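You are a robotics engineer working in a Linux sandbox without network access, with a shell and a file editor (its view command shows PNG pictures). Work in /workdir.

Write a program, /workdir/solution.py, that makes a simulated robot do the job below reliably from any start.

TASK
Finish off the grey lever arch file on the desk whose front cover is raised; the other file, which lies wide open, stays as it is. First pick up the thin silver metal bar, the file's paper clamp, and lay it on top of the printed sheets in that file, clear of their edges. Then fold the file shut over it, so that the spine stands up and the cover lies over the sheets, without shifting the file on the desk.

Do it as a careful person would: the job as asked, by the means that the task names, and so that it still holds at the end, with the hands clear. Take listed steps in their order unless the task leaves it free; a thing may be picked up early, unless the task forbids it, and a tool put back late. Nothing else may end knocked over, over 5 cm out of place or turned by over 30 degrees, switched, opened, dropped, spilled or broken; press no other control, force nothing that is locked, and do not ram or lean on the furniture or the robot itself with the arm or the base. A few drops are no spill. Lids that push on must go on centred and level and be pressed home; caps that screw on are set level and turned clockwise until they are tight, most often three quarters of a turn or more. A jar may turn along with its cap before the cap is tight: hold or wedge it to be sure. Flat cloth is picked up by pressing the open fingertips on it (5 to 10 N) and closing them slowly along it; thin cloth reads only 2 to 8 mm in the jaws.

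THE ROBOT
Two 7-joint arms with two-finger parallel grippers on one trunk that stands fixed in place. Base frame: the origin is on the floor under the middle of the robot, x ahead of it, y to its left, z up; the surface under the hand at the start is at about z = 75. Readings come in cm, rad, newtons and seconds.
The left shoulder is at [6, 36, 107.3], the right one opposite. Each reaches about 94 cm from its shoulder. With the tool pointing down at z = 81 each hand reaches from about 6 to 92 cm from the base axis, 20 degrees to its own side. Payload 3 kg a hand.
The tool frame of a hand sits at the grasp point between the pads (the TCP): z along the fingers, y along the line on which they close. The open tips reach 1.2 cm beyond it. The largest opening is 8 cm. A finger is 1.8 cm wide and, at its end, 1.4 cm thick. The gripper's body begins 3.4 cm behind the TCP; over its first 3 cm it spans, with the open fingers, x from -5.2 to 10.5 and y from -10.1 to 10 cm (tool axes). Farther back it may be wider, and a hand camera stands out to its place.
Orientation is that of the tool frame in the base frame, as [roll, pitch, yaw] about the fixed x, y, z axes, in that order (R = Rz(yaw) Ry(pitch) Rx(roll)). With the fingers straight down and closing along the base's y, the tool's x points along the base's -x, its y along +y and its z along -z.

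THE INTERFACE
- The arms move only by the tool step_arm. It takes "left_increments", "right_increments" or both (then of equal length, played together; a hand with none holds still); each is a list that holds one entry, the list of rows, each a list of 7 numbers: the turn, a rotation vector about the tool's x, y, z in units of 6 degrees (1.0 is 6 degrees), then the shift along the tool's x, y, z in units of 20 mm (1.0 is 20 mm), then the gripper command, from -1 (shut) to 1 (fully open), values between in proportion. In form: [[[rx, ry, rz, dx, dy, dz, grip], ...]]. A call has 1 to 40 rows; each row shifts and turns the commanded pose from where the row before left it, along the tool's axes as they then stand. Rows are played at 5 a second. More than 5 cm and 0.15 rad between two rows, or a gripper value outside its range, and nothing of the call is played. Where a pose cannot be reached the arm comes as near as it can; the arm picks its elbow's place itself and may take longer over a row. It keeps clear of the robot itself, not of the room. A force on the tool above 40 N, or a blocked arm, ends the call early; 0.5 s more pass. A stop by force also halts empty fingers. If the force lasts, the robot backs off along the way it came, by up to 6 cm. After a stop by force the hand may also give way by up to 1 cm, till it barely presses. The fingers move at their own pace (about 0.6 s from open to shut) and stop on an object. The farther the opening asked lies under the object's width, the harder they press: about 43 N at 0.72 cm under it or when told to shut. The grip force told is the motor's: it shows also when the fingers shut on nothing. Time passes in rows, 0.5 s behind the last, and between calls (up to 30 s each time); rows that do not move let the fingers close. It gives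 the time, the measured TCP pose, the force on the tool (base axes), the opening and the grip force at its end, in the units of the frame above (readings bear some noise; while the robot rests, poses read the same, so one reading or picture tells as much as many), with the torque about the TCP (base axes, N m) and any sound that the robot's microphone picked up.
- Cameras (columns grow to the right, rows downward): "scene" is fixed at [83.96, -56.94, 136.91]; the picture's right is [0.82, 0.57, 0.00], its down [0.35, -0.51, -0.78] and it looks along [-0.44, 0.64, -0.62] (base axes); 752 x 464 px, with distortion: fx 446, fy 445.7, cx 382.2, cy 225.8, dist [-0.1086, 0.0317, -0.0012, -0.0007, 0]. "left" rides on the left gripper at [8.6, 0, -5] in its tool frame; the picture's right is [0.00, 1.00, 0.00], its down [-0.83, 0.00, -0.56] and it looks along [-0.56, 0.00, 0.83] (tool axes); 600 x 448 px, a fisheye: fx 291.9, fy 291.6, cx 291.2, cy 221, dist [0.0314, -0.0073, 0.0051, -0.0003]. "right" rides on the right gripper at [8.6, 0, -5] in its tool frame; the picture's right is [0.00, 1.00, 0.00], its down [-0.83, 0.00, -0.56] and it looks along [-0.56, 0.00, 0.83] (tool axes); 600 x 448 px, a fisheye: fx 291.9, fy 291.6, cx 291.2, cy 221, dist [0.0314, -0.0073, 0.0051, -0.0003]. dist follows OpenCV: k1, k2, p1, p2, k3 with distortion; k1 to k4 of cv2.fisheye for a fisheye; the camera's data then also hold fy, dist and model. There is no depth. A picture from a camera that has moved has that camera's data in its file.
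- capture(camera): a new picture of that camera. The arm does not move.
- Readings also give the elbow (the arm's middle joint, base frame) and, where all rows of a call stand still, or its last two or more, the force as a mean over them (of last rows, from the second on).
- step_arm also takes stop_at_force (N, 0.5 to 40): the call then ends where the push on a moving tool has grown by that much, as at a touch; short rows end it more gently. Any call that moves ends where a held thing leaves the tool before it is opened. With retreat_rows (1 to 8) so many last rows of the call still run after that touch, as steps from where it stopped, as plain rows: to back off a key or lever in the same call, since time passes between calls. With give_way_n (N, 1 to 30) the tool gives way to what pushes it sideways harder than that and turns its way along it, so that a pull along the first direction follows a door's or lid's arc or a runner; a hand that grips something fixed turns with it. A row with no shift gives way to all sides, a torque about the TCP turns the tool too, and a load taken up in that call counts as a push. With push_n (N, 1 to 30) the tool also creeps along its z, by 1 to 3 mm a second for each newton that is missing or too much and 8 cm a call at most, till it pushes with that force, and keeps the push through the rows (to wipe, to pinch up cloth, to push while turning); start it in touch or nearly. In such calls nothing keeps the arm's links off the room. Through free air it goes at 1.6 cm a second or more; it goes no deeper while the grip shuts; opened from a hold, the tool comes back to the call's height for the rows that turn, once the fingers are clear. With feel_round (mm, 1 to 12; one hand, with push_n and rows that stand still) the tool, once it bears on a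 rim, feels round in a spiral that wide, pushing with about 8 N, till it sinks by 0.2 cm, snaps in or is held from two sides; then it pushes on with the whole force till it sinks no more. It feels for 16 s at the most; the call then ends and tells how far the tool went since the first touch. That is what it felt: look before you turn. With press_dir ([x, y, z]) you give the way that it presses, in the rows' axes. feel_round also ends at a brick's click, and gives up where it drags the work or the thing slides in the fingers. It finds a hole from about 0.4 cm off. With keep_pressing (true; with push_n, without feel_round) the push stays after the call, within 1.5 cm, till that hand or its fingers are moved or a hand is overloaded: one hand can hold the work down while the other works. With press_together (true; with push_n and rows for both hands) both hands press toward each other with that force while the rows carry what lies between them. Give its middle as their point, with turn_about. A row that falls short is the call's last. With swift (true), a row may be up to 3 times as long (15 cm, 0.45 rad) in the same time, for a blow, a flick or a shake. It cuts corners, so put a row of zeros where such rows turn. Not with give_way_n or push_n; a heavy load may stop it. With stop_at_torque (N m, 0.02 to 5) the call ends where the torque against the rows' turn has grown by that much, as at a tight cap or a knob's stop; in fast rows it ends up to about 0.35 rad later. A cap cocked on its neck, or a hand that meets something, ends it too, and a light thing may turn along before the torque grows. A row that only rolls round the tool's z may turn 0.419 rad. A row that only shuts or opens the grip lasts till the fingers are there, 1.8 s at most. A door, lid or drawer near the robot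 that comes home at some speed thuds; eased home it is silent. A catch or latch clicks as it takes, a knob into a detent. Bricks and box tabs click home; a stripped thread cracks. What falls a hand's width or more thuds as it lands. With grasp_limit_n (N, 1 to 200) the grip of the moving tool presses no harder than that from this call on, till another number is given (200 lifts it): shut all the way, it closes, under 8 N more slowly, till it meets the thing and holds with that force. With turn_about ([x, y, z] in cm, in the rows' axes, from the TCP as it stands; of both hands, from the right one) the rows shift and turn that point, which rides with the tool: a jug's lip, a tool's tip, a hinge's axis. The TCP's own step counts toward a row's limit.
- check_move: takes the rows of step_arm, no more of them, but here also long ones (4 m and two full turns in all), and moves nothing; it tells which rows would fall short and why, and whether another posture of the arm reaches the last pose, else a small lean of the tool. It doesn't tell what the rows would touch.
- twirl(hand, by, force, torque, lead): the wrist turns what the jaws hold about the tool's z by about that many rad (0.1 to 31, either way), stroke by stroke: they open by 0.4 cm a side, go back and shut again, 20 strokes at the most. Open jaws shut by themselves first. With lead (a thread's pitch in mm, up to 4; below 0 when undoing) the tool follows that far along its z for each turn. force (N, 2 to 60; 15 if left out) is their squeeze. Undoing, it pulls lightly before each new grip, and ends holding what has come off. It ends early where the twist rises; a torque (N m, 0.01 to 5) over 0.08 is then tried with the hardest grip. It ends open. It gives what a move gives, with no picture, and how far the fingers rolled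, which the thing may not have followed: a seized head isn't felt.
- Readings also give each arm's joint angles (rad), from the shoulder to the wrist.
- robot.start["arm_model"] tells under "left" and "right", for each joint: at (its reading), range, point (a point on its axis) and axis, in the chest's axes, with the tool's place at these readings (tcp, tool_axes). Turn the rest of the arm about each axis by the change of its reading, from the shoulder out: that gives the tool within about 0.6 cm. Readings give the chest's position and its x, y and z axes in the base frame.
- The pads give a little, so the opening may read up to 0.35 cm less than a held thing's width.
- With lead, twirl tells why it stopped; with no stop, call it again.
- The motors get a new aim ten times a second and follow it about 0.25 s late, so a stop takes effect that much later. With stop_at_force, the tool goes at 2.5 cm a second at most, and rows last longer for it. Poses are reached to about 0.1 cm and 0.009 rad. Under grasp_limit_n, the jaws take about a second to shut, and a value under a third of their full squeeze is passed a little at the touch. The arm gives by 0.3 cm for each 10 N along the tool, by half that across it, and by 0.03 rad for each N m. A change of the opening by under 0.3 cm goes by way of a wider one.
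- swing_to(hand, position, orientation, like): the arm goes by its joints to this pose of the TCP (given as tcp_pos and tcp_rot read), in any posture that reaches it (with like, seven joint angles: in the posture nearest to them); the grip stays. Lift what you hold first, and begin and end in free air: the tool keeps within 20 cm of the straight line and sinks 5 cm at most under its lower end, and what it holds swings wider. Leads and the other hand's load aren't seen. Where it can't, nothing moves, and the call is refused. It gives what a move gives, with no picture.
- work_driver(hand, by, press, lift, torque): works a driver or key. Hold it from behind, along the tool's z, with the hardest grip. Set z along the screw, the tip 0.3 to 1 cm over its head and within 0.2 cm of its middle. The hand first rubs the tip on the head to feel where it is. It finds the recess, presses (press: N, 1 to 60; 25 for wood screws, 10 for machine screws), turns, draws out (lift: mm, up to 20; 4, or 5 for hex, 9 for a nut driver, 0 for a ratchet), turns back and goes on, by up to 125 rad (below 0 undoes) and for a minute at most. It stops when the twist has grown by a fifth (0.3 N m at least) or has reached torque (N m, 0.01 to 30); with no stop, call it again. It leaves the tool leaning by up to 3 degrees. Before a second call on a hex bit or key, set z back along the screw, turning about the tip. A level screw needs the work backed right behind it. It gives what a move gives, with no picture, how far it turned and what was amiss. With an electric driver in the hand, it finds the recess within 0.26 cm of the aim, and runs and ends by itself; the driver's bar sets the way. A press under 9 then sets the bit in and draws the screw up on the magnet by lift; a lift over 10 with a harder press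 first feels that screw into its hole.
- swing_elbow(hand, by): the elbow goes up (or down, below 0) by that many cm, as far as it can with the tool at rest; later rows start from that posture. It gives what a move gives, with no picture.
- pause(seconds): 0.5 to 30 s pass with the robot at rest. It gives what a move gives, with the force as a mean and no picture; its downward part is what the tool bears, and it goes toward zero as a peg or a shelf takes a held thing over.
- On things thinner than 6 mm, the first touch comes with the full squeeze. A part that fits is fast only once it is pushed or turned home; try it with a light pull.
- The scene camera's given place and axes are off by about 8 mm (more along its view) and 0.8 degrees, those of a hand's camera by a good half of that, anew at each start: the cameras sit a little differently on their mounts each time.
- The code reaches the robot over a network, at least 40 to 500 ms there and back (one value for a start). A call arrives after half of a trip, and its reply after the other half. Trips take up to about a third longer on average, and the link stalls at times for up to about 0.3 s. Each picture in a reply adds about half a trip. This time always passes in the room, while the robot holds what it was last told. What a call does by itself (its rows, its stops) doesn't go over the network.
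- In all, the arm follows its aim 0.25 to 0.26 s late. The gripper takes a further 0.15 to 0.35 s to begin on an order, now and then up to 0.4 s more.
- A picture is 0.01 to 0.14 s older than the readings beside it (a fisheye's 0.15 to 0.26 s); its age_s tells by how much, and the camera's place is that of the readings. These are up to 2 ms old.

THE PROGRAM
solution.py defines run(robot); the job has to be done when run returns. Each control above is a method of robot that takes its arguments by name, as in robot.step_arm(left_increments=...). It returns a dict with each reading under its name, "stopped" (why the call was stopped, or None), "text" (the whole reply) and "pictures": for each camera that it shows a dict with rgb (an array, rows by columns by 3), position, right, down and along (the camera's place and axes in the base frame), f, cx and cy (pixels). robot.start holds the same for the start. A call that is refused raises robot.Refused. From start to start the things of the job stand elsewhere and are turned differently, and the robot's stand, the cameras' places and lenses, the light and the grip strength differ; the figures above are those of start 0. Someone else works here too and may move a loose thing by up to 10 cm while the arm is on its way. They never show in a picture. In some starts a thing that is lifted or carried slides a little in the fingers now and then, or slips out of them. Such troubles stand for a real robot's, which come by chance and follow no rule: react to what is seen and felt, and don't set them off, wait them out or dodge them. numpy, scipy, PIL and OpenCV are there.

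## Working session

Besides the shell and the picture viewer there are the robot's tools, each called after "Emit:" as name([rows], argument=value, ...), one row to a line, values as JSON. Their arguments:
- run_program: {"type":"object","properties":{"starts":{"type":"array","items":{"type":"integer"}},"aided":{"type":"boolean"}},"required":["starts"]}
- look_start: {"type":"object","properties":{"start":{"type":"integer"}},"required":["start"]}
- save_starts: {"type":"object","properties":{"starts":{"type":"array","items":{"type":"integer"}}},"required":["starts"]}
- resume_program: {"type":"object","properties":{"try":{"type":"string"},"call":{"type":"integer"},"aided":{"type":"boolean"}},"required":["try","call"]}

Start 0 reads:
time: 0.0
left_tcp_pos: [53.83, 35.24, 108.63]
left_tcp_rot: [3.141, 0.0, -3.141]
left_force: [0.9, 0.6, -0.2]
left_torque: [0.02, 0.02, 0.02]
left_gripper_width: 7.98
left_grip_force: 0.0
left_joint angles: [0.007, -0.218, 0.009, 2.274, 0.002, 1.086, 0.014]
left_elbow: [7.4, 35.95, 139.82]
right_tcp_pos: [55.68, -16.16, 103.88]
right_tcp_rot: [3.141, 0.0, -3.142]
right_force: [0.3, 0.3, 0.2]
right_torque: [0.0, 0.0, 0.03]
right_gripper_width: 8.02
right_grip_force: 0.1
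right_joint angles: [0.309, -0.003, 0.07, 2.159, 0.0, 0.986, 0.38]
right_elbow: [13.66, -32.98, 138.98]
chest position: [-0.01, 0.0, 107.3]
chest axes: [[1.0, -0.0002, 0.0], [0.0002, 1.0, 0.0], [0.0, 0.0, 1.0]]
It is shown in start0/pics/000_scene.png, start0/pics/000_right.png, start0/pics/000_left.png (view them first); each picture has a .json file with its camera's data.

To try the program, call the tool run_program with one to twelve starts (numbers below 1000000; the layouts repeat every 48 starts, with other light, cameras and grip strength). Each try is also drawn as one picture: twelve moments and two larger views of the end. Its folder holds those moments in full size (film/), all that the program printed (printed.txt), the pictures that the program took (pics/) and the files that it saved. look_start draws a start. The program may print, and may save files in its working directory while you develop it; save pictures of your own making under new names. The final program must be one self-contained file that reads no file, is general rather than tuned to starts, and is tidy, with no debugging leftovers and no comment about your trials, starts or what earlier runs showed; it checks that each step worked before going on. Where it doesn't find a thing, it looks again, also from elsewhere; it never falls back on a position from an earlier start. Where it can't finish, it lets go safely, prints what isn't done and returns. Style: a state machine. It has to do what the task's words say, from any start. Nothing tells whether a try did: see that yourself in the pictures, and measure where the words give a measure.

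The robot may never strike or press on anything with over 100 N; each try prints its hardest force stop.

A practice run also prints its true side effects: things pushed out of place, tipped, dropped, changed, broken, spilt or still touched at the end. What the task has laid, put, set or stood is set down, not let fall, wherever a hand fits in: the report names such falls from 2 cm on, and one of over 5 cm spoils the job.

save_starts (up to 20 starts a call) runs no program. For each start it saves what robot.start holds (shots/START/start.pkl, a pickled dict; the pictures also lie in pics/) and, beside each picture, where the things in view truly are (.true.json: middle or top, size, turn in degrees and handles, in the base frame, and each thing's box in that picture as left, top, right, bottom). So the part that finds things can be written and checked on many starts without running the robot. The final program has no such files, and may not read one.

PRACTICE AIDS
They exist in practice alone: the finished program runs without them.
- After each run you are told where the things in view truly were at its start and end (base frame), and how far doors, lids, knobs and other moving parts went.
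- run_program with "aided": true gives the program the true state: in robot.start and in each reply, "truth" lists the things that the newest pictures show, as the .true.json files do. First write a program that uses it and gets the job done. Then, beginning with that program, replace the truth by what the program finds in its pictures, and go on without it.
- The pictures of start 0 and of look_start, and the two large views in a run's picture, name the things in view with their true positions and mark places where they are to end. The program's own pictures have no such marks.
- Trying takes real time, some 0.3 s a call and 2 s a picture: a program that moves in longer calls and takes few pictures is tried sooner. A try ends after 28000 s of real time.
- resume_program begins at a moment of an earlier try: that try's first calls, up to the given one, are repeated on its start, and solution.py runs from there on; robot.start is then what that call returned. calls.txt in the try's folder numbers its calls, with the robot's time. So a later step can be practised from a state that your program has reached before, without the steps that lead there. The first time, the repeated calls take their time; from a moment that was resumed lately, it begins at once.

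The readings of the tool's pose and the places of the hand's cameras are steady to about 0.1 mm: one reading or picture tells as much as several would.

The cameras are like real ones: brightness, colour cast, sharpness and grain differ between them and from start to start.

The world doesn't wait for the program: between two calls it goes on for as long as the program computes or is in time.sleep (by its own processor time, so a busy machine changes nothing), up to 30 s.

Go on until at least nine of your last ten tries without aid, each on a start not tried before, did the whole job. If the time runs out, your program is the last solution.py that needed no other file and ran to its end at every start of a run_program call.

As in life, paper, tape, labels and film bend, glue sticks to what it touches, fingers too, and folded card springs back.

```bash
cd /workdir; ls -laR . | head -50; cat start0/pics/*.json
```

```text
.:
total 16
drwxr-xr-x  4 agent agent 4096 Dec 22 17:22 .
drwxr-xr-x 22 root  root  4096 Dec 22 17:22 ..
drwxr-xr-x  2 agent agent 4096 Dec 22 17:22 pics
drwxr-xr-x  3 agent agent 4096 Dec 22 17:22 start0

./pics:
total 8
drwxr-xr-x 2 agent agent 4096 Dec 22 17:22 .
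drwxr-xr-x 4 agent agent 4096 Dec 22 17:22 ..

./start0:
total 12
drwxr-xr-x 3 agent agent 4096 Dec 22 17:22 .
drwxr-xr-x 4 agent agent 4096 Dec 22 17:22 ..
drwxr-xr-x 2 agent agent 4096 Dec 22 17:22 pics

./start0/pics:
total 1048
drwxr-xr-x 2 agent agent   4096 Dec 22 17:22 .
drwxr-xr-x 3 agent agent   4096 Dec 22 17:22 ..
-rw-r--r-- 1 agent agent    270 Jan  1  1970 000_left.json
-rw-r--r-- 1 agent agent 308539 Jan  1  1970 000_left.png
-rw-r--r-- 1 agent agent    269 Jan  1  1970 000_right.json
-rw-r--r-- 1 agent agent 299440 Jan  1  1970 000_right.png
-rw-r--r-- 1 agent agent    276 Jan  1  1970 000_scene.json
-rw-r--r-- 1 agent agent 434956 Jan  1  1970 000_scene.png
{"position": [45.27, 35.29, 113.68], "right": [0.0009, 1.0, 0.0009], "down": [0.8275, -0.0013, 0.5615], "along": [0.5615, 0.0003, -0.8275], "f": 291.9, "cx": 291.2, "cy": 221.0, "fy": 291.6, "dist": [0.0314, -0.0073, 0.0051, -0.0003], "model": "fisheye", "age_s": 0.192}{"position": [47.05, -16.15, 109.02], "right": [0.0008, 1.0, 0.0006], "down": [0.8275, -0.0011, 0.5614], "along": [0.5614, -0.0, -0.8275], "f": 291.9, "cx": 291.2, "cy": 221.0, "fy": 291.6, "dist": [0.0314, -0.0073, 0.0051, -0.0003], "model": "fisheye", "age_s": 0.239}{"position": [83.96, -56.94, 136.91], "right": [0.8239, 0.5667, 0.0], "down": [0.3529, -0.5131, -0.7824], "along": [-0.4434, 0.6446, -0.6228], "f": 446.0, "cx": 382.2, "cy": 225.8, "fy": 445.7, "dist": [-0.1086, 0.0317, -0.0012, -0.0007, 0], "model": "radial", "age_s": 0.079}
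```

View /workdir/start0/pics/000_scene.png

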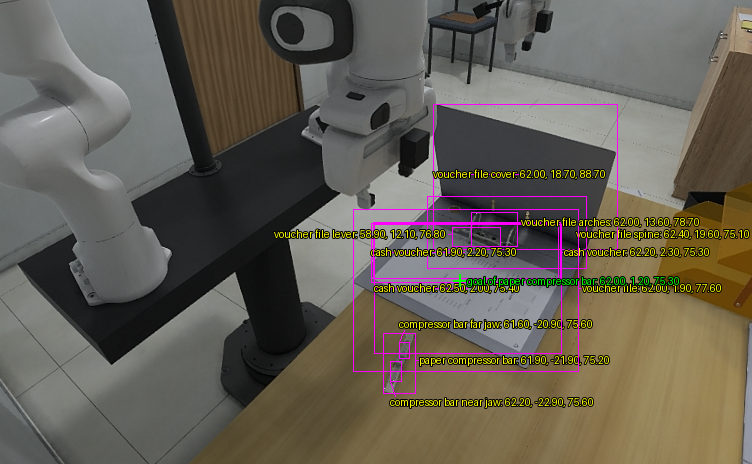

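View /workdir/start0/pics/000_right.png

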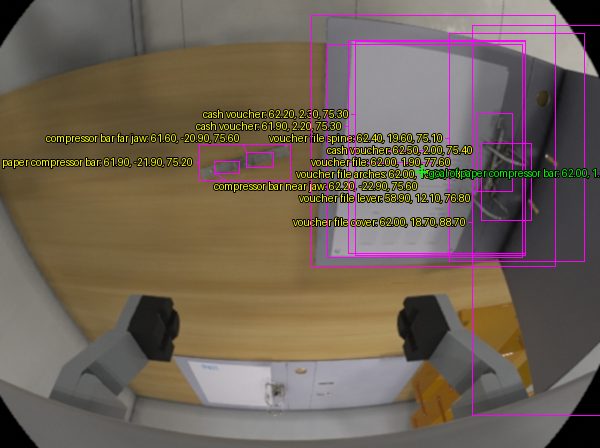

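View /workdir/start0/pics/000_left.png

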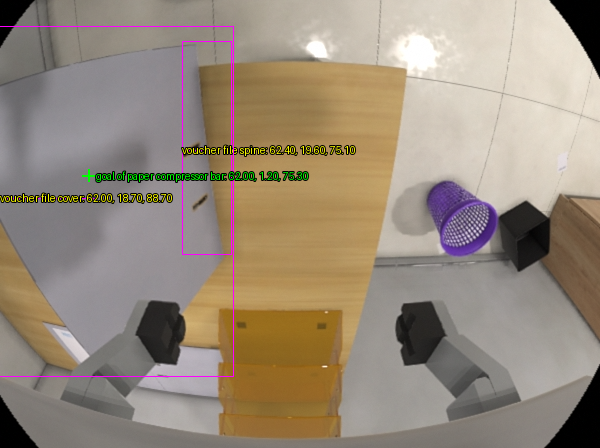

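Emit:
save_starts(starts=[0,1,2,3,4,5,6,7,8,9,10,11,12,13,14,15,16,17,18,19])

```text
shots/0: start.pkl, pics/000_scene.true.json, pics/000_right.true.json, pics/000_left.true.json
shots/1: start.pkl, pics/000_scene.true.json, pics/000_right.true.json, pics/000_left.true.json
shots/2: start.pkl, pics/000_scene.true.json, pics/000_right.true.json, pics/000_left.true.json
shots/3: start.pkl, pics/000_scene.true.json, pics/000_right.true.json, pics/000_left.true.json
shots/4: start.pkl, pics/000_scene.true.json, pics/000_right.true.json, pics/000_left.true.json
shots/5: start.pkl, pics/000_scene.true.json, pics/000_right.true.json, pics/000_left.true.json
shots/6: start.pkl, pics/000_scene.true.json, pics/000_right.true.json, pics/000_left.true.json
shots/7: start.pkl, pics/000_scene.true.json, pics/000_right.true.json, pics/000_left.true.json
shots/8: start.pkl, pics/000_scene.true.json, pics/000_right.true.json, pics/000_left.true.json
shots/9: start.pkl, pics/000_scene.true.json, pics/000_right.true.json, pics/000_left.true.json
shots/10: start.pkl, pics/000_scene.true.json, pics/000_right.true.json, pics/000_left.true.json
shots/11: start.pkl, pics/000_scene.true.json, pics/000_right.true.json, pics/000_left.true.json
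shots/12: start.pkl, pics/000_scene.true.json, pics/000_right.true.json, pics/000_left.true.json
shots/13: start.pkl, pics/000_scene.true.json, pics/000_right.true.json, pics/000_left.true.json
shots/14: start.pkl, pics/000_scene.true.json, pics/000_right.true.json, pics/000_left.true.json
shots/15: start.pkl, pics/000_scene.true.json, pics/000_right.true.json, pics/000_left.true.json
shots/16: start.pkl, pics/000_scene.true.json, pics/000_right.true.json, pics/000_left.true.json
shots/17: start.pkl, pics/000_scene.true.json, pics/000_right.true.json, pics/000_left.true.json
shots/18: start.pkl, pics/000_scene.true.json, pics/000_right.true.json, pics/000_left.true.json
shots/19: start.pkl, pics/000_scene.true.json, pics/000_right.true.json, pics/000_left.true.json
```

```bash
cd /workdir; ls -R shots | head -40; cat shots/0/pics/*.true.json; nproc; python -V; python -c "import cv2, scipy, numpy; print(cv2.__version__, scipy.__version__, numpy.__version__)"; pip list 2>/dev/null
```

```text
shots:
0
1
10
11
12
13
14
15
16
17
18
19
2
3
4
5
6
7
8
9

shots/0:
pics
start.pkl

shots/0/pics:
000_left.json
000_left.png
000_left.true.json
000_right.json
000_right.png
000_right.true.json
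000_scene.json
000_scene.png
000_scene.true.json

shots/1:
pics
start.pkl
{"time_s": 0.0, "things": [{"name": "paper compressor bar", "centre": [61.9, -21.9, 75.2], "size": [1.5, 11.8, 0.5], "yaw": 15.0, "tilt": 0, "foot_top_z": [75.0, 75.5]}, {"name": "voucher file posts", "top": [62.0, 1.2, 75.3], "size": [22.0, 31.0], "yaw": -90.0}, {"name": "voucher file spine", "centre": [62.4, 19.6, 75.1], "handles": [[44.9, 19.6, 75.1]], "moves": "turns", "axis": [1.0, 0.0, 0.0], "pivot": [62.0, 16.1, 75.1], "now": 0.0, "shut_open": [90.0, 0.0], "box": [182, 41, 231, 254]}, {"name": "voucher file cover", "centre": [62.0, 18.7, 88.7], "handles": [[62.0, 14.4, 101.6]], "moves": "turns", "axis": [1.0, 0.0, 0.0], "pivot": [62.0, 23.1, 75.1], "now": 108.0, "shut_open": [101.0, 0.0], "box": [-45, 26, 233, 376]}, {"name": "compressor bar far jaw", "centre": [61.6, -20.9, 75.6], "moves": "slides", "axis": [-0.26, 0.97, 0.0], "now": 0.06, "shut_open": [0.0, -0.2]}, {"name": "compressor bar near jaw", "centre": [62.2, -22.9, 75.6], "moves": "slides", "axis": [0.26, -0.97, 0.0], "now": 0.06, "shut_open": [0.0, -0.2]}, {"name": "cash voucher", "centre": [62.5, 2.0, 75.4], "corners": [[77.3, -9.7, 75.3], [77.6, 11.3, 75.3], [47.9, 11.7, 75.3], [47.6, -9.3, 75.3]], "top_z": 75.5, "own_corners": [[47.9, 11.7, 75.3], [47.6, -9.3, 75.3], [77.3, -9.7, 75.3], [77.6, 11.3, 75.3]], "lies_open": 1.0}, {"name": "cash voucher", "centre": [61.9, 2.2, 75.3], "corners": [[76.8, -9.2, 75.3], [76.7, 11.8, 75.3], [47.0, 11.7, 75.3], [47.1, -9.3, 75.3]], "top_z": 75.4, "own_corners": [[47.0, 11.7, 75.3], [47.1, -9.3, 75.3], [76.8, -9.2, 75.3], [76.7, 11.8, 75.3]], "lies_open": 1.0}, {"name": "cash voucher", "centre": [62.2, 2.3, 75.3], "corners": [[76.9, -9.4, 75.3], [77.2, 11.6, 75.3], [47.5, 12.0, 75.3], [47.2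, -9.0, 75.3]], "top_z": 75.4, "own_corners": [[47.5, 12.0, 75.3], [47.2, -9.0, 75.3], [76.9, -9.4, 75.3], [77.2, 11.6, 75.3]], "lies_open": 1.0}, {"name": "voucher file", "centre": [62.0, 1.9, 77.6], "size": [28.1, 35.0, 5.3], "yaw": -90.0, "tilt": 0, "foot_top_z": [75.0, 80.3]}, {"name": "voucher file arches", "centre": [62.0, 13.6, 78.7], "moves": "turns", "axis": [-1.0, 0.0, 0.0], "pivot": [62.0, 14.8, 75.6], "now": -0.0, "shut_open": [0.0, 25.0]}, {"name": "voucher file lever", "centre": [58.9, 12.1, 76.8], "handles": [[54.1, 11.3, 76.9]], "moves": "turns", "axis": [0.0, 1.0, 0.0], "pivot": [63.9, 12.0, 76.8], "now": -0.0, "shut_open": [0.0, 68.0]}]}{"time_s": 0.0, "things": [{"name": "paper compressor bar", "centre": [61.9, -21.9, 75.2], "size": [1.5, 11.8, 0.5], "yaw": 15.0, "tilt": 0, "foot_top_z": [75.0, 75.5], "box": [199, 144, 290, 180]}, {"name": "voucher file posts", "top": [62.0, 1.2, 75.3], "size": [22.0, 31.0], "yaw": -90.0}, {"name": "voucher file spine", "centre": [62.4, 19.6, 75.1], "handles": [[44.9, 19.6, 75.1]], "moves": "turns", "axis": [1.0, 0.0, 0.0], "pivot": [62.0, 16.1, 75.1], "now": 0.0, "shut_open": [90.0, 0.0], "box": [449, 33, 584, 261]}, {"name": "voucher file cover", "centre": [62.0, 18.7, 88.7], "handles": [[62.0, 14.4, 101.6]], "moves": "turns", "axis": [1.0, 0.0, 0.0], "pivot": [62.0, 23.1, 75.1], "now": 108.0, "shut_open": [101.0, 0.0], "box": [472, 25, 617, 415]}, {"name": "compressor bar far jaw", "centre": [61.6, -20.9, 75.6], "moves": "slides", "axis": [-0.26, 0.97, 0.0], "now": 0.06, "shut_open": [0.0, -0.2], "box": [246, 152, 273, 167]}, {"name": "compressor bar near jaw", "centre": [62.2, -22.9, 75.6], "moves": "slides", "axis": [0.26, -0.97, 0.0], "now": 0.06, "shut_open": [0.0, -0.2], "box": [214, 161, 239, 173]}, {"name": "cash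 voucher", "centre": [62.5, 2.0, 75.4], "corners": [[77.3, -9.7, 75.3], [77.6, 11.3, 75.3], [47.9, 11.7, 75.3], [47.6, -9.3, 75.3]], "top_z": 75.5, "own_corners": [[47.9, 11.7, 75.3], [47.6, -9.3, 75.3], [77.3, -9.7, 75.3], [77.6, 11.3, 75.3]], "lies_open": 1.0, "box": [327, 44, 522, 257]}, {"name": "cash voucher", "centre": [61.9, 2.2, 75.3], "corners": [[76.8, -9.2, 75.3], [76.7, 11.8, 75.3], [47.0, 11.7, 75.3], [47.1, -9.3, 75.3]], "top_z": 75.4, "own_corners": [[47.0, 11.7, 75.3], [47.1, -9.3, 75.3], [76.8, -9.2, 75.3], [76.7, 11.8, 75.3]], "lies_open": 1.0, "box": [348, 40, 525, 253]}, {"name": "cash voucher", "centre": [62.2, 2.3, 75.3], "corners": [[76.9, -9.4, 75.3], [77.2, 11.6, 75.3], [47.5, 12.0, 75.3], [47.2, -9.0, 75.3]], "top_z": 75.4, "own_corners": [[47.5, 12.0, 75.3], [47.2, -9.0, 75.3], [76.9, -9.4, 75.3], [77.2, 11.6, 75.3]], "lies_open": 1.0, "box": [355, 41, 525, 255]}, {"name": "voucher file", "centre": [62.0, 1.9, 77.6], "size": [28.1, 35.0, 5.3], "yaw": -90.0, "tilt": 0, "foot_top_z": [75.0, 80.3], "box": [311, 15, 555, 266]}, {"name": "voucher file arches", "centre": [62.0, 13.6, 78.7], "moves": "turns", "axis": [-1.0, 0.0, 0.0], "pivot": [62.0, 14.8, 75.6], "now": -0.0, "shut_open": [0.0, 25.0], "box": [481, 143, 531, 220]}, {"name": "voucher file lever", "centre": [58.9, 12.1, 76.8], "handles": [[54.1, 11.3, 76.9]], "moves": "turns", "axis": [0.0, 1.0, 0.0], "pivot": [63.9, 12.0, 76.8], "now": -0.0, "shut_open": [0.0, 68.0], "box": [477, 113, 512, 191]}]}{"time_s": 0.0, "things": [{"name": "paper compressor bar", "centre": [61.9, -21.9, 75.2], "size": [1.5, 11.8, 0.5], "yaw": 15.0, "tilt": 0, "foot_top_z": [75.0, 75.5], "box": [383, 333, 415, 393]}, {"name": "voucher file posts", "top": [62.0, 1.2, 75.3], "size": [22.0, 31.0], "yaw": -90.0}, {"name":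 "voucher file spine", "centre": [62.4, 19.6, 75.1], "handles": [[44.9, 19.6, 75.1]], "moves": "turns", "axis": [1.0, 0.0, 0.0], "pivot": [62.0, 16.1, 75.1], "now": 0.0, "shut_open": [90.0, 0.0], "box": [427, 196, 586, 268]}, {"name": "voucher file cover", "centre": [62.0, 18.7, 88.7], "handles": [[62.0, 14.4, 101.6]], "moves": "turns", "axis": [1.0, 0.0, 0.0], "pivot": [62.0, 23.1, 75.1], "now": 108.0, "shut_open": [101.0, 0.0], "box": [433, 104, 617, 249]}, {"name": "compressor bar far jaw", "centre": [61.6, -20.9, 75.6], "moves": "slides", "axis": [-0.26, 0.97, 0.0], "now": 0.06, "shut_open": [0.0, -0.2], "box": [399, 342, 409, 358]}, {"name": "compressor bar near jaw", "centre": [62.2, -22.9, 75.6], "moves": "slides", "axis": [0.26, -0.97, 0.0], "now": 0.06, "shut_open": [0.0, -0.2], "box": [390, 361, 401, 381]}, {"name": "cash voucher", "centre": [62.5, 2.0, 75.4], "corners": [[77.3, -9.7, 75.3], [77.6, 11.3, 75.3], [47.9, 11.7, 75.3], [47.6, -9.3, 75.3]], "top_z": 75.5, "own_corners": [[47.9, 11.7, 75.3], [47.6, -9.3, 75.3], [77.3, -9.7, 75.3], [77.6, 11.3, 75.3]], "lies_open": 1.0, "box": [374, 224, 561, 353]}, {"name": "cash voucher", "centre": [61.9, 2.2, 75.3], "corners": [[76.8, -9.2, 75.3], [76.7, 11.8, 75.3], [47.0, 11.7, 75.3], [47.1, -9.3, 75.3]], "top_z": 75.4, "own_corners": [[47.0, 11.7, 75.3], [47.1, -9.3, 75.3], [76.8, -9.2, 75.3], [76.7, 11.8, 75.3]], "lies_open": 1.0, "box": [371, 223, 558, 282]}, {"name": "cash voucher", "centre": [62.2, 2.3, 75.3], "corners": [[76.9, -9.4, 75.3], [77.2, 11.6, 75.3], [47.5, 12.0, 75.3], [47.2, -9.0, 75.3]], "top_z": 75.4, "own_corners": [[47.5, 12.0, 75.3], [47.2, -9.0, 75.3], [76.9, -9.4, 75.3], [77.2, 11.6, 75.3]], "lies_open": 1.0, "box": [373, 222, 560, 278]}, {"name": "voucher file", "centre": [62.0, 1.9, 77.6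], "size": [28.1, 35.0, 5.3], "yaw": -90.0, "tilt": 0, "foot_top_z": [75.0, 80.3], "box": [353, 209, 578, 371]}, {"name": "voucher file arches", "centre": [62.0, 13.6, 78.7], "moves": "turns", "axis": [-1.0, 0.0, 0.0], "pivot": [62.0, 14.8, 75.6], "now": -0.0, "shut_open": [0.0, 25.0], "box": [471, 212, 517, 246]}, {"name": "voucher file lever", "centre": [58.9, 12.1, 76.8], "handles": [[54.1, 11.3, 76.9]], "moves": "turns", "axis": [0.0, 1.0, 0.0], "pivot": [63.9, 12.0, 76.8], "now": -0.0, "shut_open": [0.0, 68.0], "box": [452, 227, 500, 246]}]}2
Python 3.13.15
4.12.0 1.16.1 2.3.5
```

Emit:
save_starts(starts=[20,21,22,23,24,25,26,27,28,29,30,31,32,33,34,35])

```text
shots/20: start.pkl, pics/000_scene.true.json, pics/000_right.true.json, pics/000_left.true.json
shots/21: start.pkl, pics/000_scene.true.json, pics/000_right.true.json, pics/000_left.true.json
shots/22: start.pkl, pics/000_scene.true.json, pics/000_right.true.json, pics/000_left.true.json
shots/23: start.pkl, pics/000_scene.true.json, pics/000_right.true.json, pics/000_left.true.json
shots/24: start.pkl, pics/000_scene.true.json, pics/000_right.true.json, pics/000_left.true.json
shots/25: start.pkl, pics/000_scene.true.json, pics/000_right.true.json, pics/000_left.true.json
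shots/26: start.pkl, pics/000_scene.true.json, pics/000_right.true.json, pics/000_left.true.json
shots/27: start.pkl, pics/000_scene.true.json, pics/000_right.true.json, pics/000_left.true.json
shots/28: start.pkl, pics/000_scene.true.json, pics/000_right.true.json, pics/000_left.true.json
shots/29: start.pkl, pics/000_scene.true.json, pics/000_right.true.json, pics/000_left.true.json
shots/30: start.pkl, pics/000_scene.true.json, pics/000_right.true.json, pics/000_left.true.json
shots/31: start.pkl, pics/000_scene.true.json, pics/000_right.true.json, pics/000_left.true.json
shots/32: start.pkl, pics/000_scene.true.json, pics/000_right.true.json, pics/000_left.true.json
shots/33: start.pkl, pics/000_scene.true.json, pics/000_right.true.json, pics/000_left.true.json
shots/34: start.pkl, pics/000_scene.true.json, pics/000_right.true.json, pics/000_left.true.json
shots/35: start.pkl, pics/000_scene.true.json, pics/000_right.true.json, pics/000_left.true.json
```

```bash
cd /workdir; mkdir -p tmp; cat > tmp/mont.py <<'E'
import sys, cv2, numpy as np
def mont(files, out, cols, scale=1.0, labels=None):
    ims=[]
    for i,f in enumerate(files):
        im=cv2.imread(f) if isinstance(f,str) else f
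        im=cv2.resize(im,None,fx=scale,fy=scale,interpolation=cv2.INTER_AREA if scale<1 else cv2.INTER_CUBIC)
        if labels: cv2.putText(im,str(labels[i]),(5,20),0,0.6,(0,0,255),2)
        ims.append(im)
    h=max(i.shape[0] for i in ims); w=max(i.shape[1] for i in ims)
    rows=(len(ims)+cols-1)//cols
    M=np.zeros((rows*h,cols*w,3),np.uint8)
    for k,im in enumerate(ims):
        M[k//cols*h:k//cols*h+im.shape[0],k%cols*w:k%cols*w+im.shape[1]]=im
    cv2.imwrite(out,M)
if __name__=='__main__':
    mont(sys.argv[4:],sys.argv[1],int(sys.argv[2]),float(sys.argv[3]),[f.split('/')[1]+' '+f.split('/')[-1] for f in sys.argv[4:]])
E
python tmp/mont.py tmp/m1.png 3 0.8 $(for i in 0 1 2 3 4 5 6 7 8 9 10 11; do echo shots/$i/pics/000_scene.png; done)
python - <<'E'
import json,pickle
for s in range(20):
    T={t['name']:t for t in json.load(open(f'shots/{s}/pics/000_scene.true.json'))['things']}
    st=pickle.load(open(f'shots/{s}/start.pkl','rb'))
    def g(n,*k): 
        return [T[n].get(x) for x in k] if n in T else None
    print(s,g('paper compressor bar','centre','yaw','size'),g('voucher file','centre','yaw','size'),g('voucher file cover','now','pivot'),g('voucher file spine','now'), g('voucher file posts','top'))
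    print('    ',st['left_tcp_pos'],st['right_tcp_pos'],st['pictures']['scene']['position'], st['chest position'])
print(st.keys()); print(st['arm_model']); print(st['text'])
print({k:(v if k!='rgb' else v.shape) for k,v in st['pictures']['left'].items()})
E
```

```text
0 [[61.9, -21.9, 75.2], 15.0, [1.5, 11.8, 0.5]] [[62.0, 1.9, 77.6], -90.0, [28.1, 35.0, 5.3]] [108.0, [62.0, 23.1, 75.1]] [0.0] [[62.0, 1.2, 75.3]]
     [53.83, 35.24, 108.63] [55.68, -16.16, 103.88] [ 83.96 -56.94 136.91] [-0.01, 0.0, 107.3]
1 [[89.8, -19.4, 75.2], -44.0, [1.5, 11.8, 0.5]] [[62.0, 2.0, 77.6], -90.0, [28.1, 35.0, 5.3]] [108.0, [62.0, 23.1, 75.1]] [0.0] [[62.0, 1.2, 75.3]]
     [58.18, 28.34, 106.89] [57.25, -10.95, 103.31] [129.01 -27.09 143.26] [0.0, 0.02, 107.3]
2 [[67.4, -14.8, 75.2], -108.0, [1.5, 11.8, 0.5]] None [108.0, [62.0, 28.1, 75.1]] [0.0] [[62.0, 6.2, 75.3]]
     [41.43, 35.81, 107.71] [32.5, -51.72, 105.52] [127.8    9.81 137.19] [-0.02, -0.02, 107.3]
3 [[88.3, -27.9, 75.2], 77.0, [1.5, 11.8, 0.5]] [[57.0, -3.1, 77.6], -90.0, [28.1, 35.0, 5.3]] [108.0, [57.0, 18.1, 75.1]] [0.0] [[57.0, -3.8, 75.3]]
     [49.15, 23.47, 108.82] [37.26, -64.0, 101.93] [126.35 -19.88 158.13] [0.0, 0.01, 107.3]
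4 [[69.5, -41.6, 75.2], -45.0, [1.5, 11.8, 0.5]] [[62.0, 1.9, 77.6], -90.0, [28.1, 35.0, 5.3]] [108.0, [62.0, 23.1, 75.1]] [0.0] [[62.0, 1.2, 75.3]]
     [52.28, 23.43, 102.17] [54.18, -23.54, 102.33] [109.44 -46.13 149.85] [-0.01, 0.0, 107.3]
5 [[88.6, -19.4, 75.2], 25.0, [1.5, 11.8, 0.5]] [[62.0, -3.1, 77.6], -90.0, [28.1, 35.0, 5.3]] [108.0, [62.0, 18.1, 75.1]] [0.0] [[62.0, -3.8, 75.3]]
     [56.59, 24.58, 100.7] [38.03, -63.14, 101.78] [133.16 -16.52 144.66] [0.02, 0.01, 107.3]
6 [[73.6, -32.3, 75.2], -142.0, [1.5, 11.8, 0.5]] [[62.0, 6.9, 77.6], -90.0, [28.1, 35.0, 5.3]] [108.0, [62.0, 28.1, 75.1]] [0.0] [[62.0, 6.2, 75.3]]
     [61.48, 33.04, 100.6] [57.48, -19.63, 106.77] [125.77 -10.71 143.52] [0.0, 0.0, 107.31]
7 [[61.4, -37.1, 75.2], 54.0, [1.5, 11.8, 0.5]] [[62.0, 1.9, 77.6], -90.0, [28.1, 35.0, 5.3]] [108.0, [62.0, 23.1, 75.1]] [0.0] [[62.0, 1.2, 75.3]]
     [50.6, 30.31, 105.62] [62.98, -20.08, 104.22] [112.58 -14.82 151.52] [-0.01, -0.02, 107.3]
8 [[74.6, -21.1, 75.2], -47.0, [1.5, 11.8, 0.5]] [[47.0, -8.1, 77.6], -90.0, [28.1, 35.0, 5.3]] [108.0, [47.0, 13.1, 75.1]] [0.0] [[47.0, -8.8, 75.3]]
     [62.16, 18.38, 101.27] [49.7, -28.86, 102.26] [112.45  -9.43 148.23] [0.0, 0.01, 107.31]
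9 [[68.3, -30.6, 75.2], 65.0, [1.5, 11.8, 0.5]] [[62.0, 7.0, 77.6], -90.0, [28.1, 35.0, 5.3]] [108.0, [62.0, 28.1, 75.1]] [0.0] [[62.0, 6.2, 75.3]]
     [51.5, 30.18, 105.35] [68.09, -12.05, 101.0] [121.37 -27.56 135.31] [-0.02, 0.02, 107.27]
10 [[48.4, -16.1, 75.2], 44.0, [1.5, 11.8, 0.5]] [[52.0, 7.0, 77.6], -90.0, [28.1, 35.0, 5.3]] [108.0, [52.0, 28.1, 75.1]] [0.0] [[52.0, 6.2, 75.3]]
     [43.61, 33.66, 107.27] [40.72, -5.2, 105.02] [ 84.36  -9.17 155.49] [-0.0, -0.0, 107.31]
11 [[81.6, -16.4, 75.2], 80.0, [1.5, 11.8, 0.5]] [[52.0, -3.1, 77.6], -90.0, [28.1, 35.0, 5.3]] [108.0, [52.0, 18.1, 75.1]] [0.0] [[52.0, -3.8, 75.3]]
     [51.49, 24.06, 108.77] [58.55, -24.52, 106.5] [108.28 -38.11 148.41] [-0.0, 0.0, 107.3]
12 [[53.9, -28.9, 75.2], 170.0, [1.5, 11.8, 0.5]] [[57.0, 1.9, 77.6], -90.0, [28.1, 35.0, 5.3]] [108.0, [57.0, 23.1, 75.1]] [0.0] [[57.0, 1.2, 75.3]]
     [59.98, 32.36, 102.2] [50.48, -19.65, 104.18] [ 82.59 -37.6  156.88] [-0.01, 0.03, 107.3]
13 [[76.9, -7.7, 75.2], -164.0, [1.5, 11.8, 0.5]] [[52.0, -3.0, 77.6], -90.0, [28.1, 35.0, 5.3]] [108.0, [52.0, 18.1, 75.1]] [0.0] [[52.0, -3.8, 75.3]]
     [49.6, 29.98, 106.73] [68.01, -14.7, 106.83] [120.75  -2.94 135.15] [0.0, -0.02, 107.3]
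14 [[51.7, -26.2, 75.2], 56.0, [1.5, 11.8, 0.5]] [[57.0, -3.1, 77.6], -90.0, [28.1, 35.0, 5.3]] [108.0, [57.0, 18.1, 75.1]] [0.0] [[57.0, -3.8, 75.3]]
     [46.85, 21.4, 105.64] [57.83, -28.52, 98.12] [101.57 -17.81 144.83] [0.0, -0.01, 107.31]
15 [[64.9, -42.8, 75.2], -54.0, [1.5, 11.8, 0.5]] [[57.0, 1.9, 77.6], -90.0, [28.1, 35.0, 5.3]] [108.0, [57.0, 23.1, 75.1]] [0.0] [[57.0, 1.2, 75.3]]
     [55.04, 32.91, 99.16] [55.71, -17.66, 105.2] [119.79 -24.92 146.13] [-0.01, -0.01, 107.3]
16 [[66.4, -28.3, 75.2], 125.0, [1.5, 11.8, 0.5]] [[62.0, 7.0, 77.6], -90.0, [28.1, 35.0, 5.3]] [108.0, [62.0, 28.1, 75.1]] [0.0] [[62.0, 6.2, 75.3]]
     [60.52, 34.12, 98.03] [40.64, -5.65, 106.38] [113.36 -50.64 183.34] [-0.0, 0.01, 107.3]
17 [[84.8, -27.9, 75.2], -119.0, [1.5, 11.8, 0.5]] [[57.0, -3.1, 77.6], -90.0, [28.1, 35.0, 5.3]] [108.0, [57.0, 18.1, 75.1]] [0.0] [[57.0, -3.8, 75.3]]
     [60.9, 30.72, 103.67] [57.82, -18.44, 107.62] [111.01 -11.22 167.61] [0.0, -0.0, 107.28]
18 [[61.7, -31.9, 75.2], -124.0, [1.5, 11.8, 0.5]] [[57.0, -3.1, 77.6], -90.0, [28.1, 35.0, 5.3]] [108.0, [57.0, 18.1, 75.1]] [0.0] [[57.0, -3.8, 75.3]]
     [62.37, 22.88, 108.37] [59.89, -31.17, 104.4] [108.79 -29.97 142.2 ] [-0.02, 0.0, 107.29]
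19 [[74.5, -20.2, 75.2], -146.0, [1.5, 11.8, 0.5]] [[52.0, 1.9, 77.6], -90.0, [28.1, 35.0, 5.3]] [108.0, [52.0, 23.1, 75.1]] [0.0] [[52.0, 1.2, 75.3]]
     [53.72, 37.59, 105.95] [57.5, -20.47, 108.81] [119.41  -4.39 147.19] [-0.0, 0.01, 107.29]
dict_keys(['stopped', 'text', 'time', 'left_tcp_pos', 'left_tcp_rot', 'left_force', 'left_torque', 'left_gripper_width', 'left_grip_force', 'left_joint angles', 'left_elbow', 'right_tcp_pos', 'right_tcp_rot', 'right_force', 'right_torque', 'right_gripper_width', 'right_grip_force', 'right_joint angles', 'right_elbow', 'chest position', 'chest axes', 'pictures', 'arm_model'])
{'left': {'at': [-0.03072, -0.1946, -0.00262, 2.32164, -0.0007, 1.01456, -0.03334], 'range': [[-2.86234, 2.86234], [-1.72788, 1.72788], [-2.86234, 2.86234], [0.10472, 3.03687], [-2.86234, 2.86234], [-0.57596, 3.12414], [-3.64774, 2.07694]], 'point': [[6.0, 36.0, 0.0], [6.0, 36.0, 0.0], [-0.11, 35.81, 31.0], [7.98, 36.08, 32.6], [44.93, 37.31, 19.33], [44.93, 37.31, 19.33], [53.72, 37.6, 8.63]], 'axis': [[0.0, 0.0, -1.0], [-0.0307, 0.9995, 0.0], [0.1933, 0.0059, -0.9811], [-0.0333, 0.9994, -0.0005], [-0.8488, -0.028, 0.528], [-0.0329, 0.9995, 0.0], [0.0, 0.0, 1.0]], 'slides': [False, False, False, False, False, False, False], 'tcp': [53.72, 37.6, -1.37], 'tool_axes': [[-1.0, 0.0003, 0.0], [0.0003, 1.0, 0.0], [0.0, 0.0, -1.0]]}, 'right': {'at': [0.19844, -0.04189, 0.09338, 2.07432, 0.00436, 1.10898, 0.29007], 'range': [[-2.86234, 2.86234], [-1.72788, 1.72788], [-2.86234, 2.86234], [0.10472, 3.03687], [-2.86234, 2.86234], [-0.57596, 3.12414], [-3.64774, 2.07694]], 'point': [[6.0, -36.0, 0.0], [6.0, -36.0, 0.0], [4.7, -36.26, 31.57], [12.6, -33.89, 31.92], [49.05, -22.98, 22.19], [49.05, -22.98, 22.19], [57.48, -20.46, 11.49]], 'axis': [[0.0, 0.0, 1.0], [-0.1972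, 0.9804, 0.0], [-0.0411, -0.0083, 0.9991], [-0.2876, 0.9577, -0.0039], [0.8579, 0.2559, -0.4455], [-0.2858, 0.9583, -0.0001], [0.0, -0.0001, -1.0]], 'slides': [False, False, False, False, False, False, False], 'tcp': [57.48, -20.47, 1.49], 'tool_axes': [[-1.0, 0.0002, 0.0], [0.0002, 1.0, -0.0001], [0.0, -0.0001, -1.0]]}}
time: 0.0
left_tcp_pos: [53.72, 37.59, 105.95]
left_tcp_rot: [3.142, 0.0, -3.141]
left_force: [-0.4, 0.7, 0.8]
left_torque: [-0.02, -0.01, -0.03]
left_gripper_width: 8.01
left_grip_force: 0.0
left_joint angles: [-0.031, -0.195, -0.003, 2.321, 0.0, 1.014, -0.033]
left_elbow: [8.08, 35.9, 139.72]
right_tcp_pos: [57.5, -20.47, 108.81]
right_tcp_rot: [-3.142, 0.0, -3.142]
right_force: [-0.2, -0.1, -0.8]
right_torque: [-0.03, 0.0, 0.0]
right_gripper_width: 8.0
right_grip_force: 0.1
right_joint angles: [0.199, -0.042, 0.093, 2.075, 0.003, 1.108, 0.29]
right_elbow: [12.83, -33.87, 139.35]
chest position: [-0.0, 0.01, 107.29]
chest axes: [[1.0, -0.0002, 0.0], [0.0002, 1.0, 0.0], [0.0, 0.0, 1.0]]
{'position': array([ 45.17,  37.6 , 111.  ]), 'right': array([2.7e-03, 1.0e+00, 2.0e-04]), 'down': array([ 0.8275, -0.0023,  0.5614]), 'along': array([ 0.5614, -0.0014, -0.8275]), 'f': 291.9, 'cx': 291.2, 'cy': 221.0, 'fy': 291.6, 'dist': array([ 0.0314, -0.0073,  0.0051, -0.0003]), 'model': 'fisheye', 'age_s': 0.166, 'rgb': (448, 600, 3)}
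```

View /workdir/tmp/m1.png

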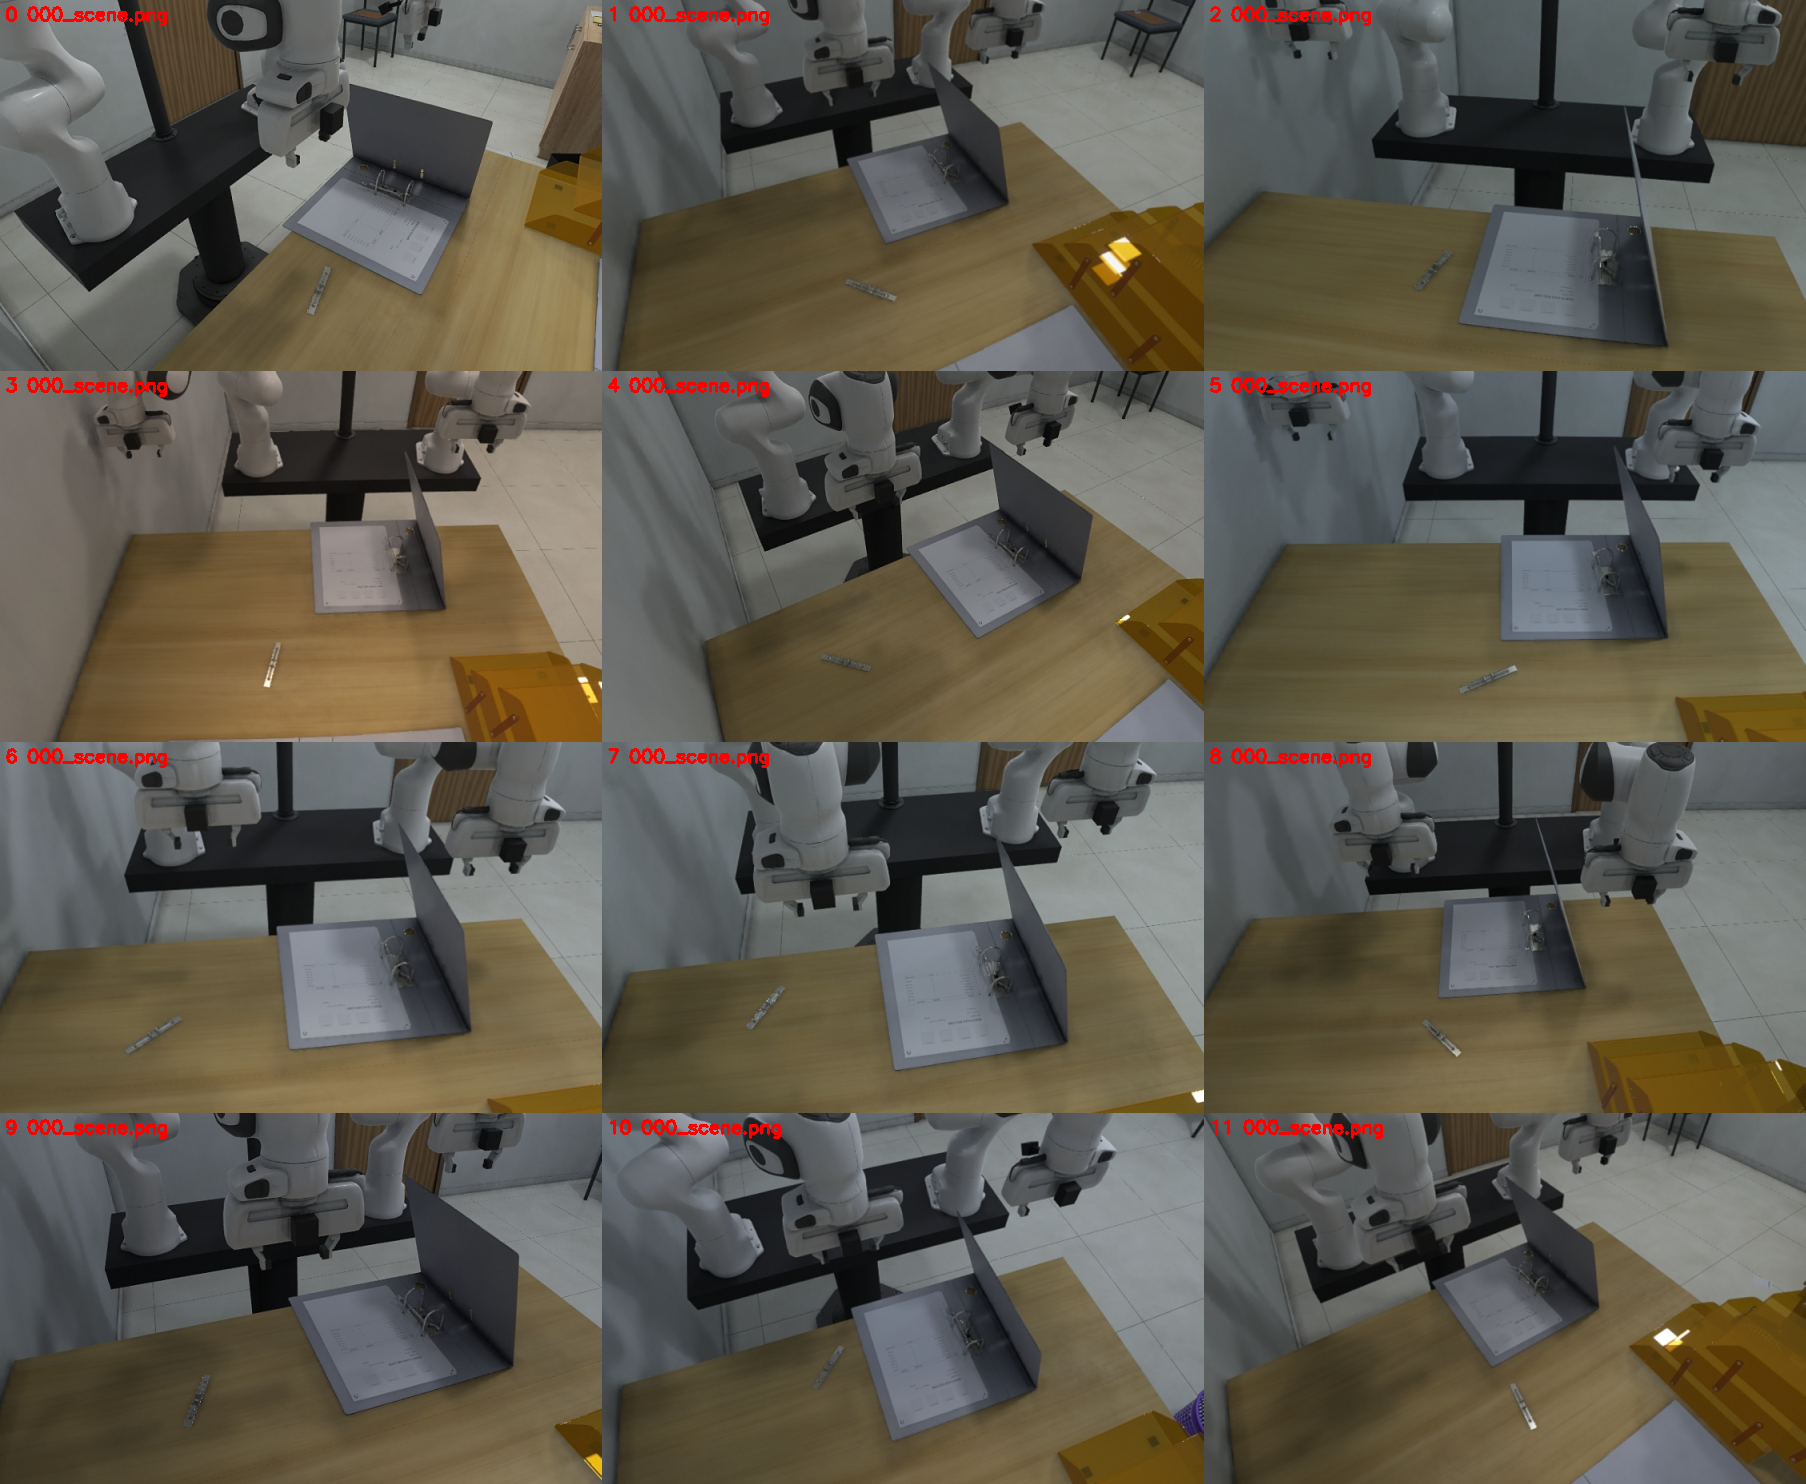

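```bash
cd /workdir; python tmp/mont.py tmp/m1.png 4 0.62 $(for i in $(seq 12 35); do echo shots/$i/pics/000_scene.png; done)
python tmp/mont.py tmp/m2.png 4 0.8 $(for i in $(seq 0 11); do echo shots/$i/pics/000_right.png; done)
python - <<'E'
import json,pickle
for s in range(20,36):
    T={}
    for c in ['left','right','scene']:
        T.update({t['name']:t for t in json.load(open(f'shots/{s}/pics/000_{c}.true.json'))['things']})
    st=pickle.load(open(f'shots/{s}/start.pkl','rb'))
    def g(n,*k): 
        return [T[n].get(x) for x in k] if n in T else None
    print(s,g('paper compressor bar','centre','yaw'),g('voucher file','centre','yaw'),g('voucher file cover','now','pivot'),g('voucher file spine','now'), st['left_tcp_pos'],st['right_tcp_pos'])
names=set()
for s in range(36):
    for c in ['left','right','scene']:
        names|={t['name'] for t in json.load(open(f'shots/{s}/pics/000_{c}.true.json'))['things']}
print(names)
E
```

```text
20 [[44.8, -30.0, 75.2], 21.0] [[52.0, -3.0, 77.6], -90.0] [108.0, [52.0, 18.1, 75.1]] [0.0] [46.55, 23.44, 107.45] [57.37, -18.08, 99.56]
21 [[64.2, -27.5, 75.2], 2.0] [[52.0, 1.9, 77.6], -90.0] [108.0, [52.0, 23.1, 75.1]] [0.0] [53.08, 29.93, 102.21] [57.61, -18.11, 105.01]
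22 [[67.4, -26.4, 75.2], -4.0] [[72.0, 6.9, 77.6], -90.0] [108.0, [72.0, 28.1, 75.1]] [0.0] [47.24, 30.39, 98.0] [51.39, -14.69, 106.64]
23 [[84.8, -14.6, 75.2], 122.0] [[57.0, -3.1, 77.6], -90.0] [108.0, [57.0, 18.1, 75.1]] [0.0] [47.86, 18.55, 103.98] [64.97, -24.93, 100.99]
24 [[63.8, -20.2, 75.2], -114.0] [[72.0, 6.9, 77.6], -90.0] [108.0, [72.0, 28.1, 75.1]] [0.0] [44.34, 34.13, 103.0] [65.09, -15.05, 103.05]
25 [[83.3, -11.1, 75.2], -103.0] [[52.0, -3.1, 77.6], -90.0] [108.0, [52.0, 18.1, 75.1]] [0.0] [55.76, 37.08, 107.72] [61.8, -16.74, 104.3]
26 [[58.2, -45.2, 75.2], -130.0] [[57.0, -3.0, 77.6], -90.0] [108.0, [57.0, 18.1, 75.1]] [0.0] [61.06, 21.28, 103.88] [46.97, -24.71, 106.37]
27 [[77.9, -32.6, 75.2], -60.0] [[72.0, 6.9, 77.6], -90.0] [108.0, [72.0, 28.1, 75.1]] [0.0] [47.17, 29.42, 104.41] [61.6, -11.69, 101.73]
28 [[82.2, -15.7, 75.2], 70.0] [[52.0, 6.9, 77.6], -90.0] [108.0, [52.0, 28.1, 75.1]] [0.0] [44.89, 35.41, 101.46] [32.71, -51.29, 101.92]
29 [[61.0, -45.4, 75.2], -38.0] [[57.0, -3.1, 77.6], -90.0] [108.0, [57.0, 18.1, 75.1]] [0.0] [63.4, 28.58, 106.88] [57.81, -25.16, 100.29]
30 [[63.6, -18.2, 75.2], -118.0] [[57.0, 2.0, 77.6], -90.0] [108.0, [57.0, 23.1, 75.1]] [0.0] [57.92, 36.36, 104.48] [65.47, -15.42, 101.75]
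31 [[60.7, -37.1, 75.2], -69.0] [[62.0, 1.9, 77.6], -90.0] [108.0, [62.0, 23.1, 75.1]] [0.0] [59.9, 24.65, 106.37] [59.38, -17.01, 106.03]
32 [[87.2, -8.0, 75.2], -6.0] [[62.0, -3.1, 77.6], -90.0] [108.0, [62.0, 18.1, 75.1]] [0.0] [55.73, 27.41, 101.09] [55.94, -22.04, 105.05]
33 [[80.3, -25.9, 75.2], 106.0] [[52.0, -3.1, 77.6], -90.0] [108.0, [52.0, 18.1, 75.1]] [0.0] [58.78, 33.96, 106.1] [53.72, -25.41, 103.77]
34 [[72.8, -28.4, 75.2], 3.0] [[62.0, 1.9, 77.6], -90.0] [108.0, [62.0, 23.1, 75.1]] [0.0] [47.35, 24.92, 106.13] [50.46, -13.5, 99.64]
35 [[82.8, -19.0, 75.2], 6.0] [[57.0, -8.1, 77.6], -90.0] [108.0, [57.0, 13.1, 75.1]] [0.0] [53.83, 26.62, 98.65] [57.07, -25.54, 106.78]
{'compressor bar near jaw', 'voucher file lower eyelet spring', 'cash voucher', 'voucher file cover', 'voucher file posts', 'voucher file spine', 'voucher file', 'three-tier letter tray', 'voucher file upper eyelet spring', 'voucher file lever', 'upper front tray link', 'voucher file arches', 'compressor bar far jaw', 'lower front tray link', 'paper compressor bar'}
```

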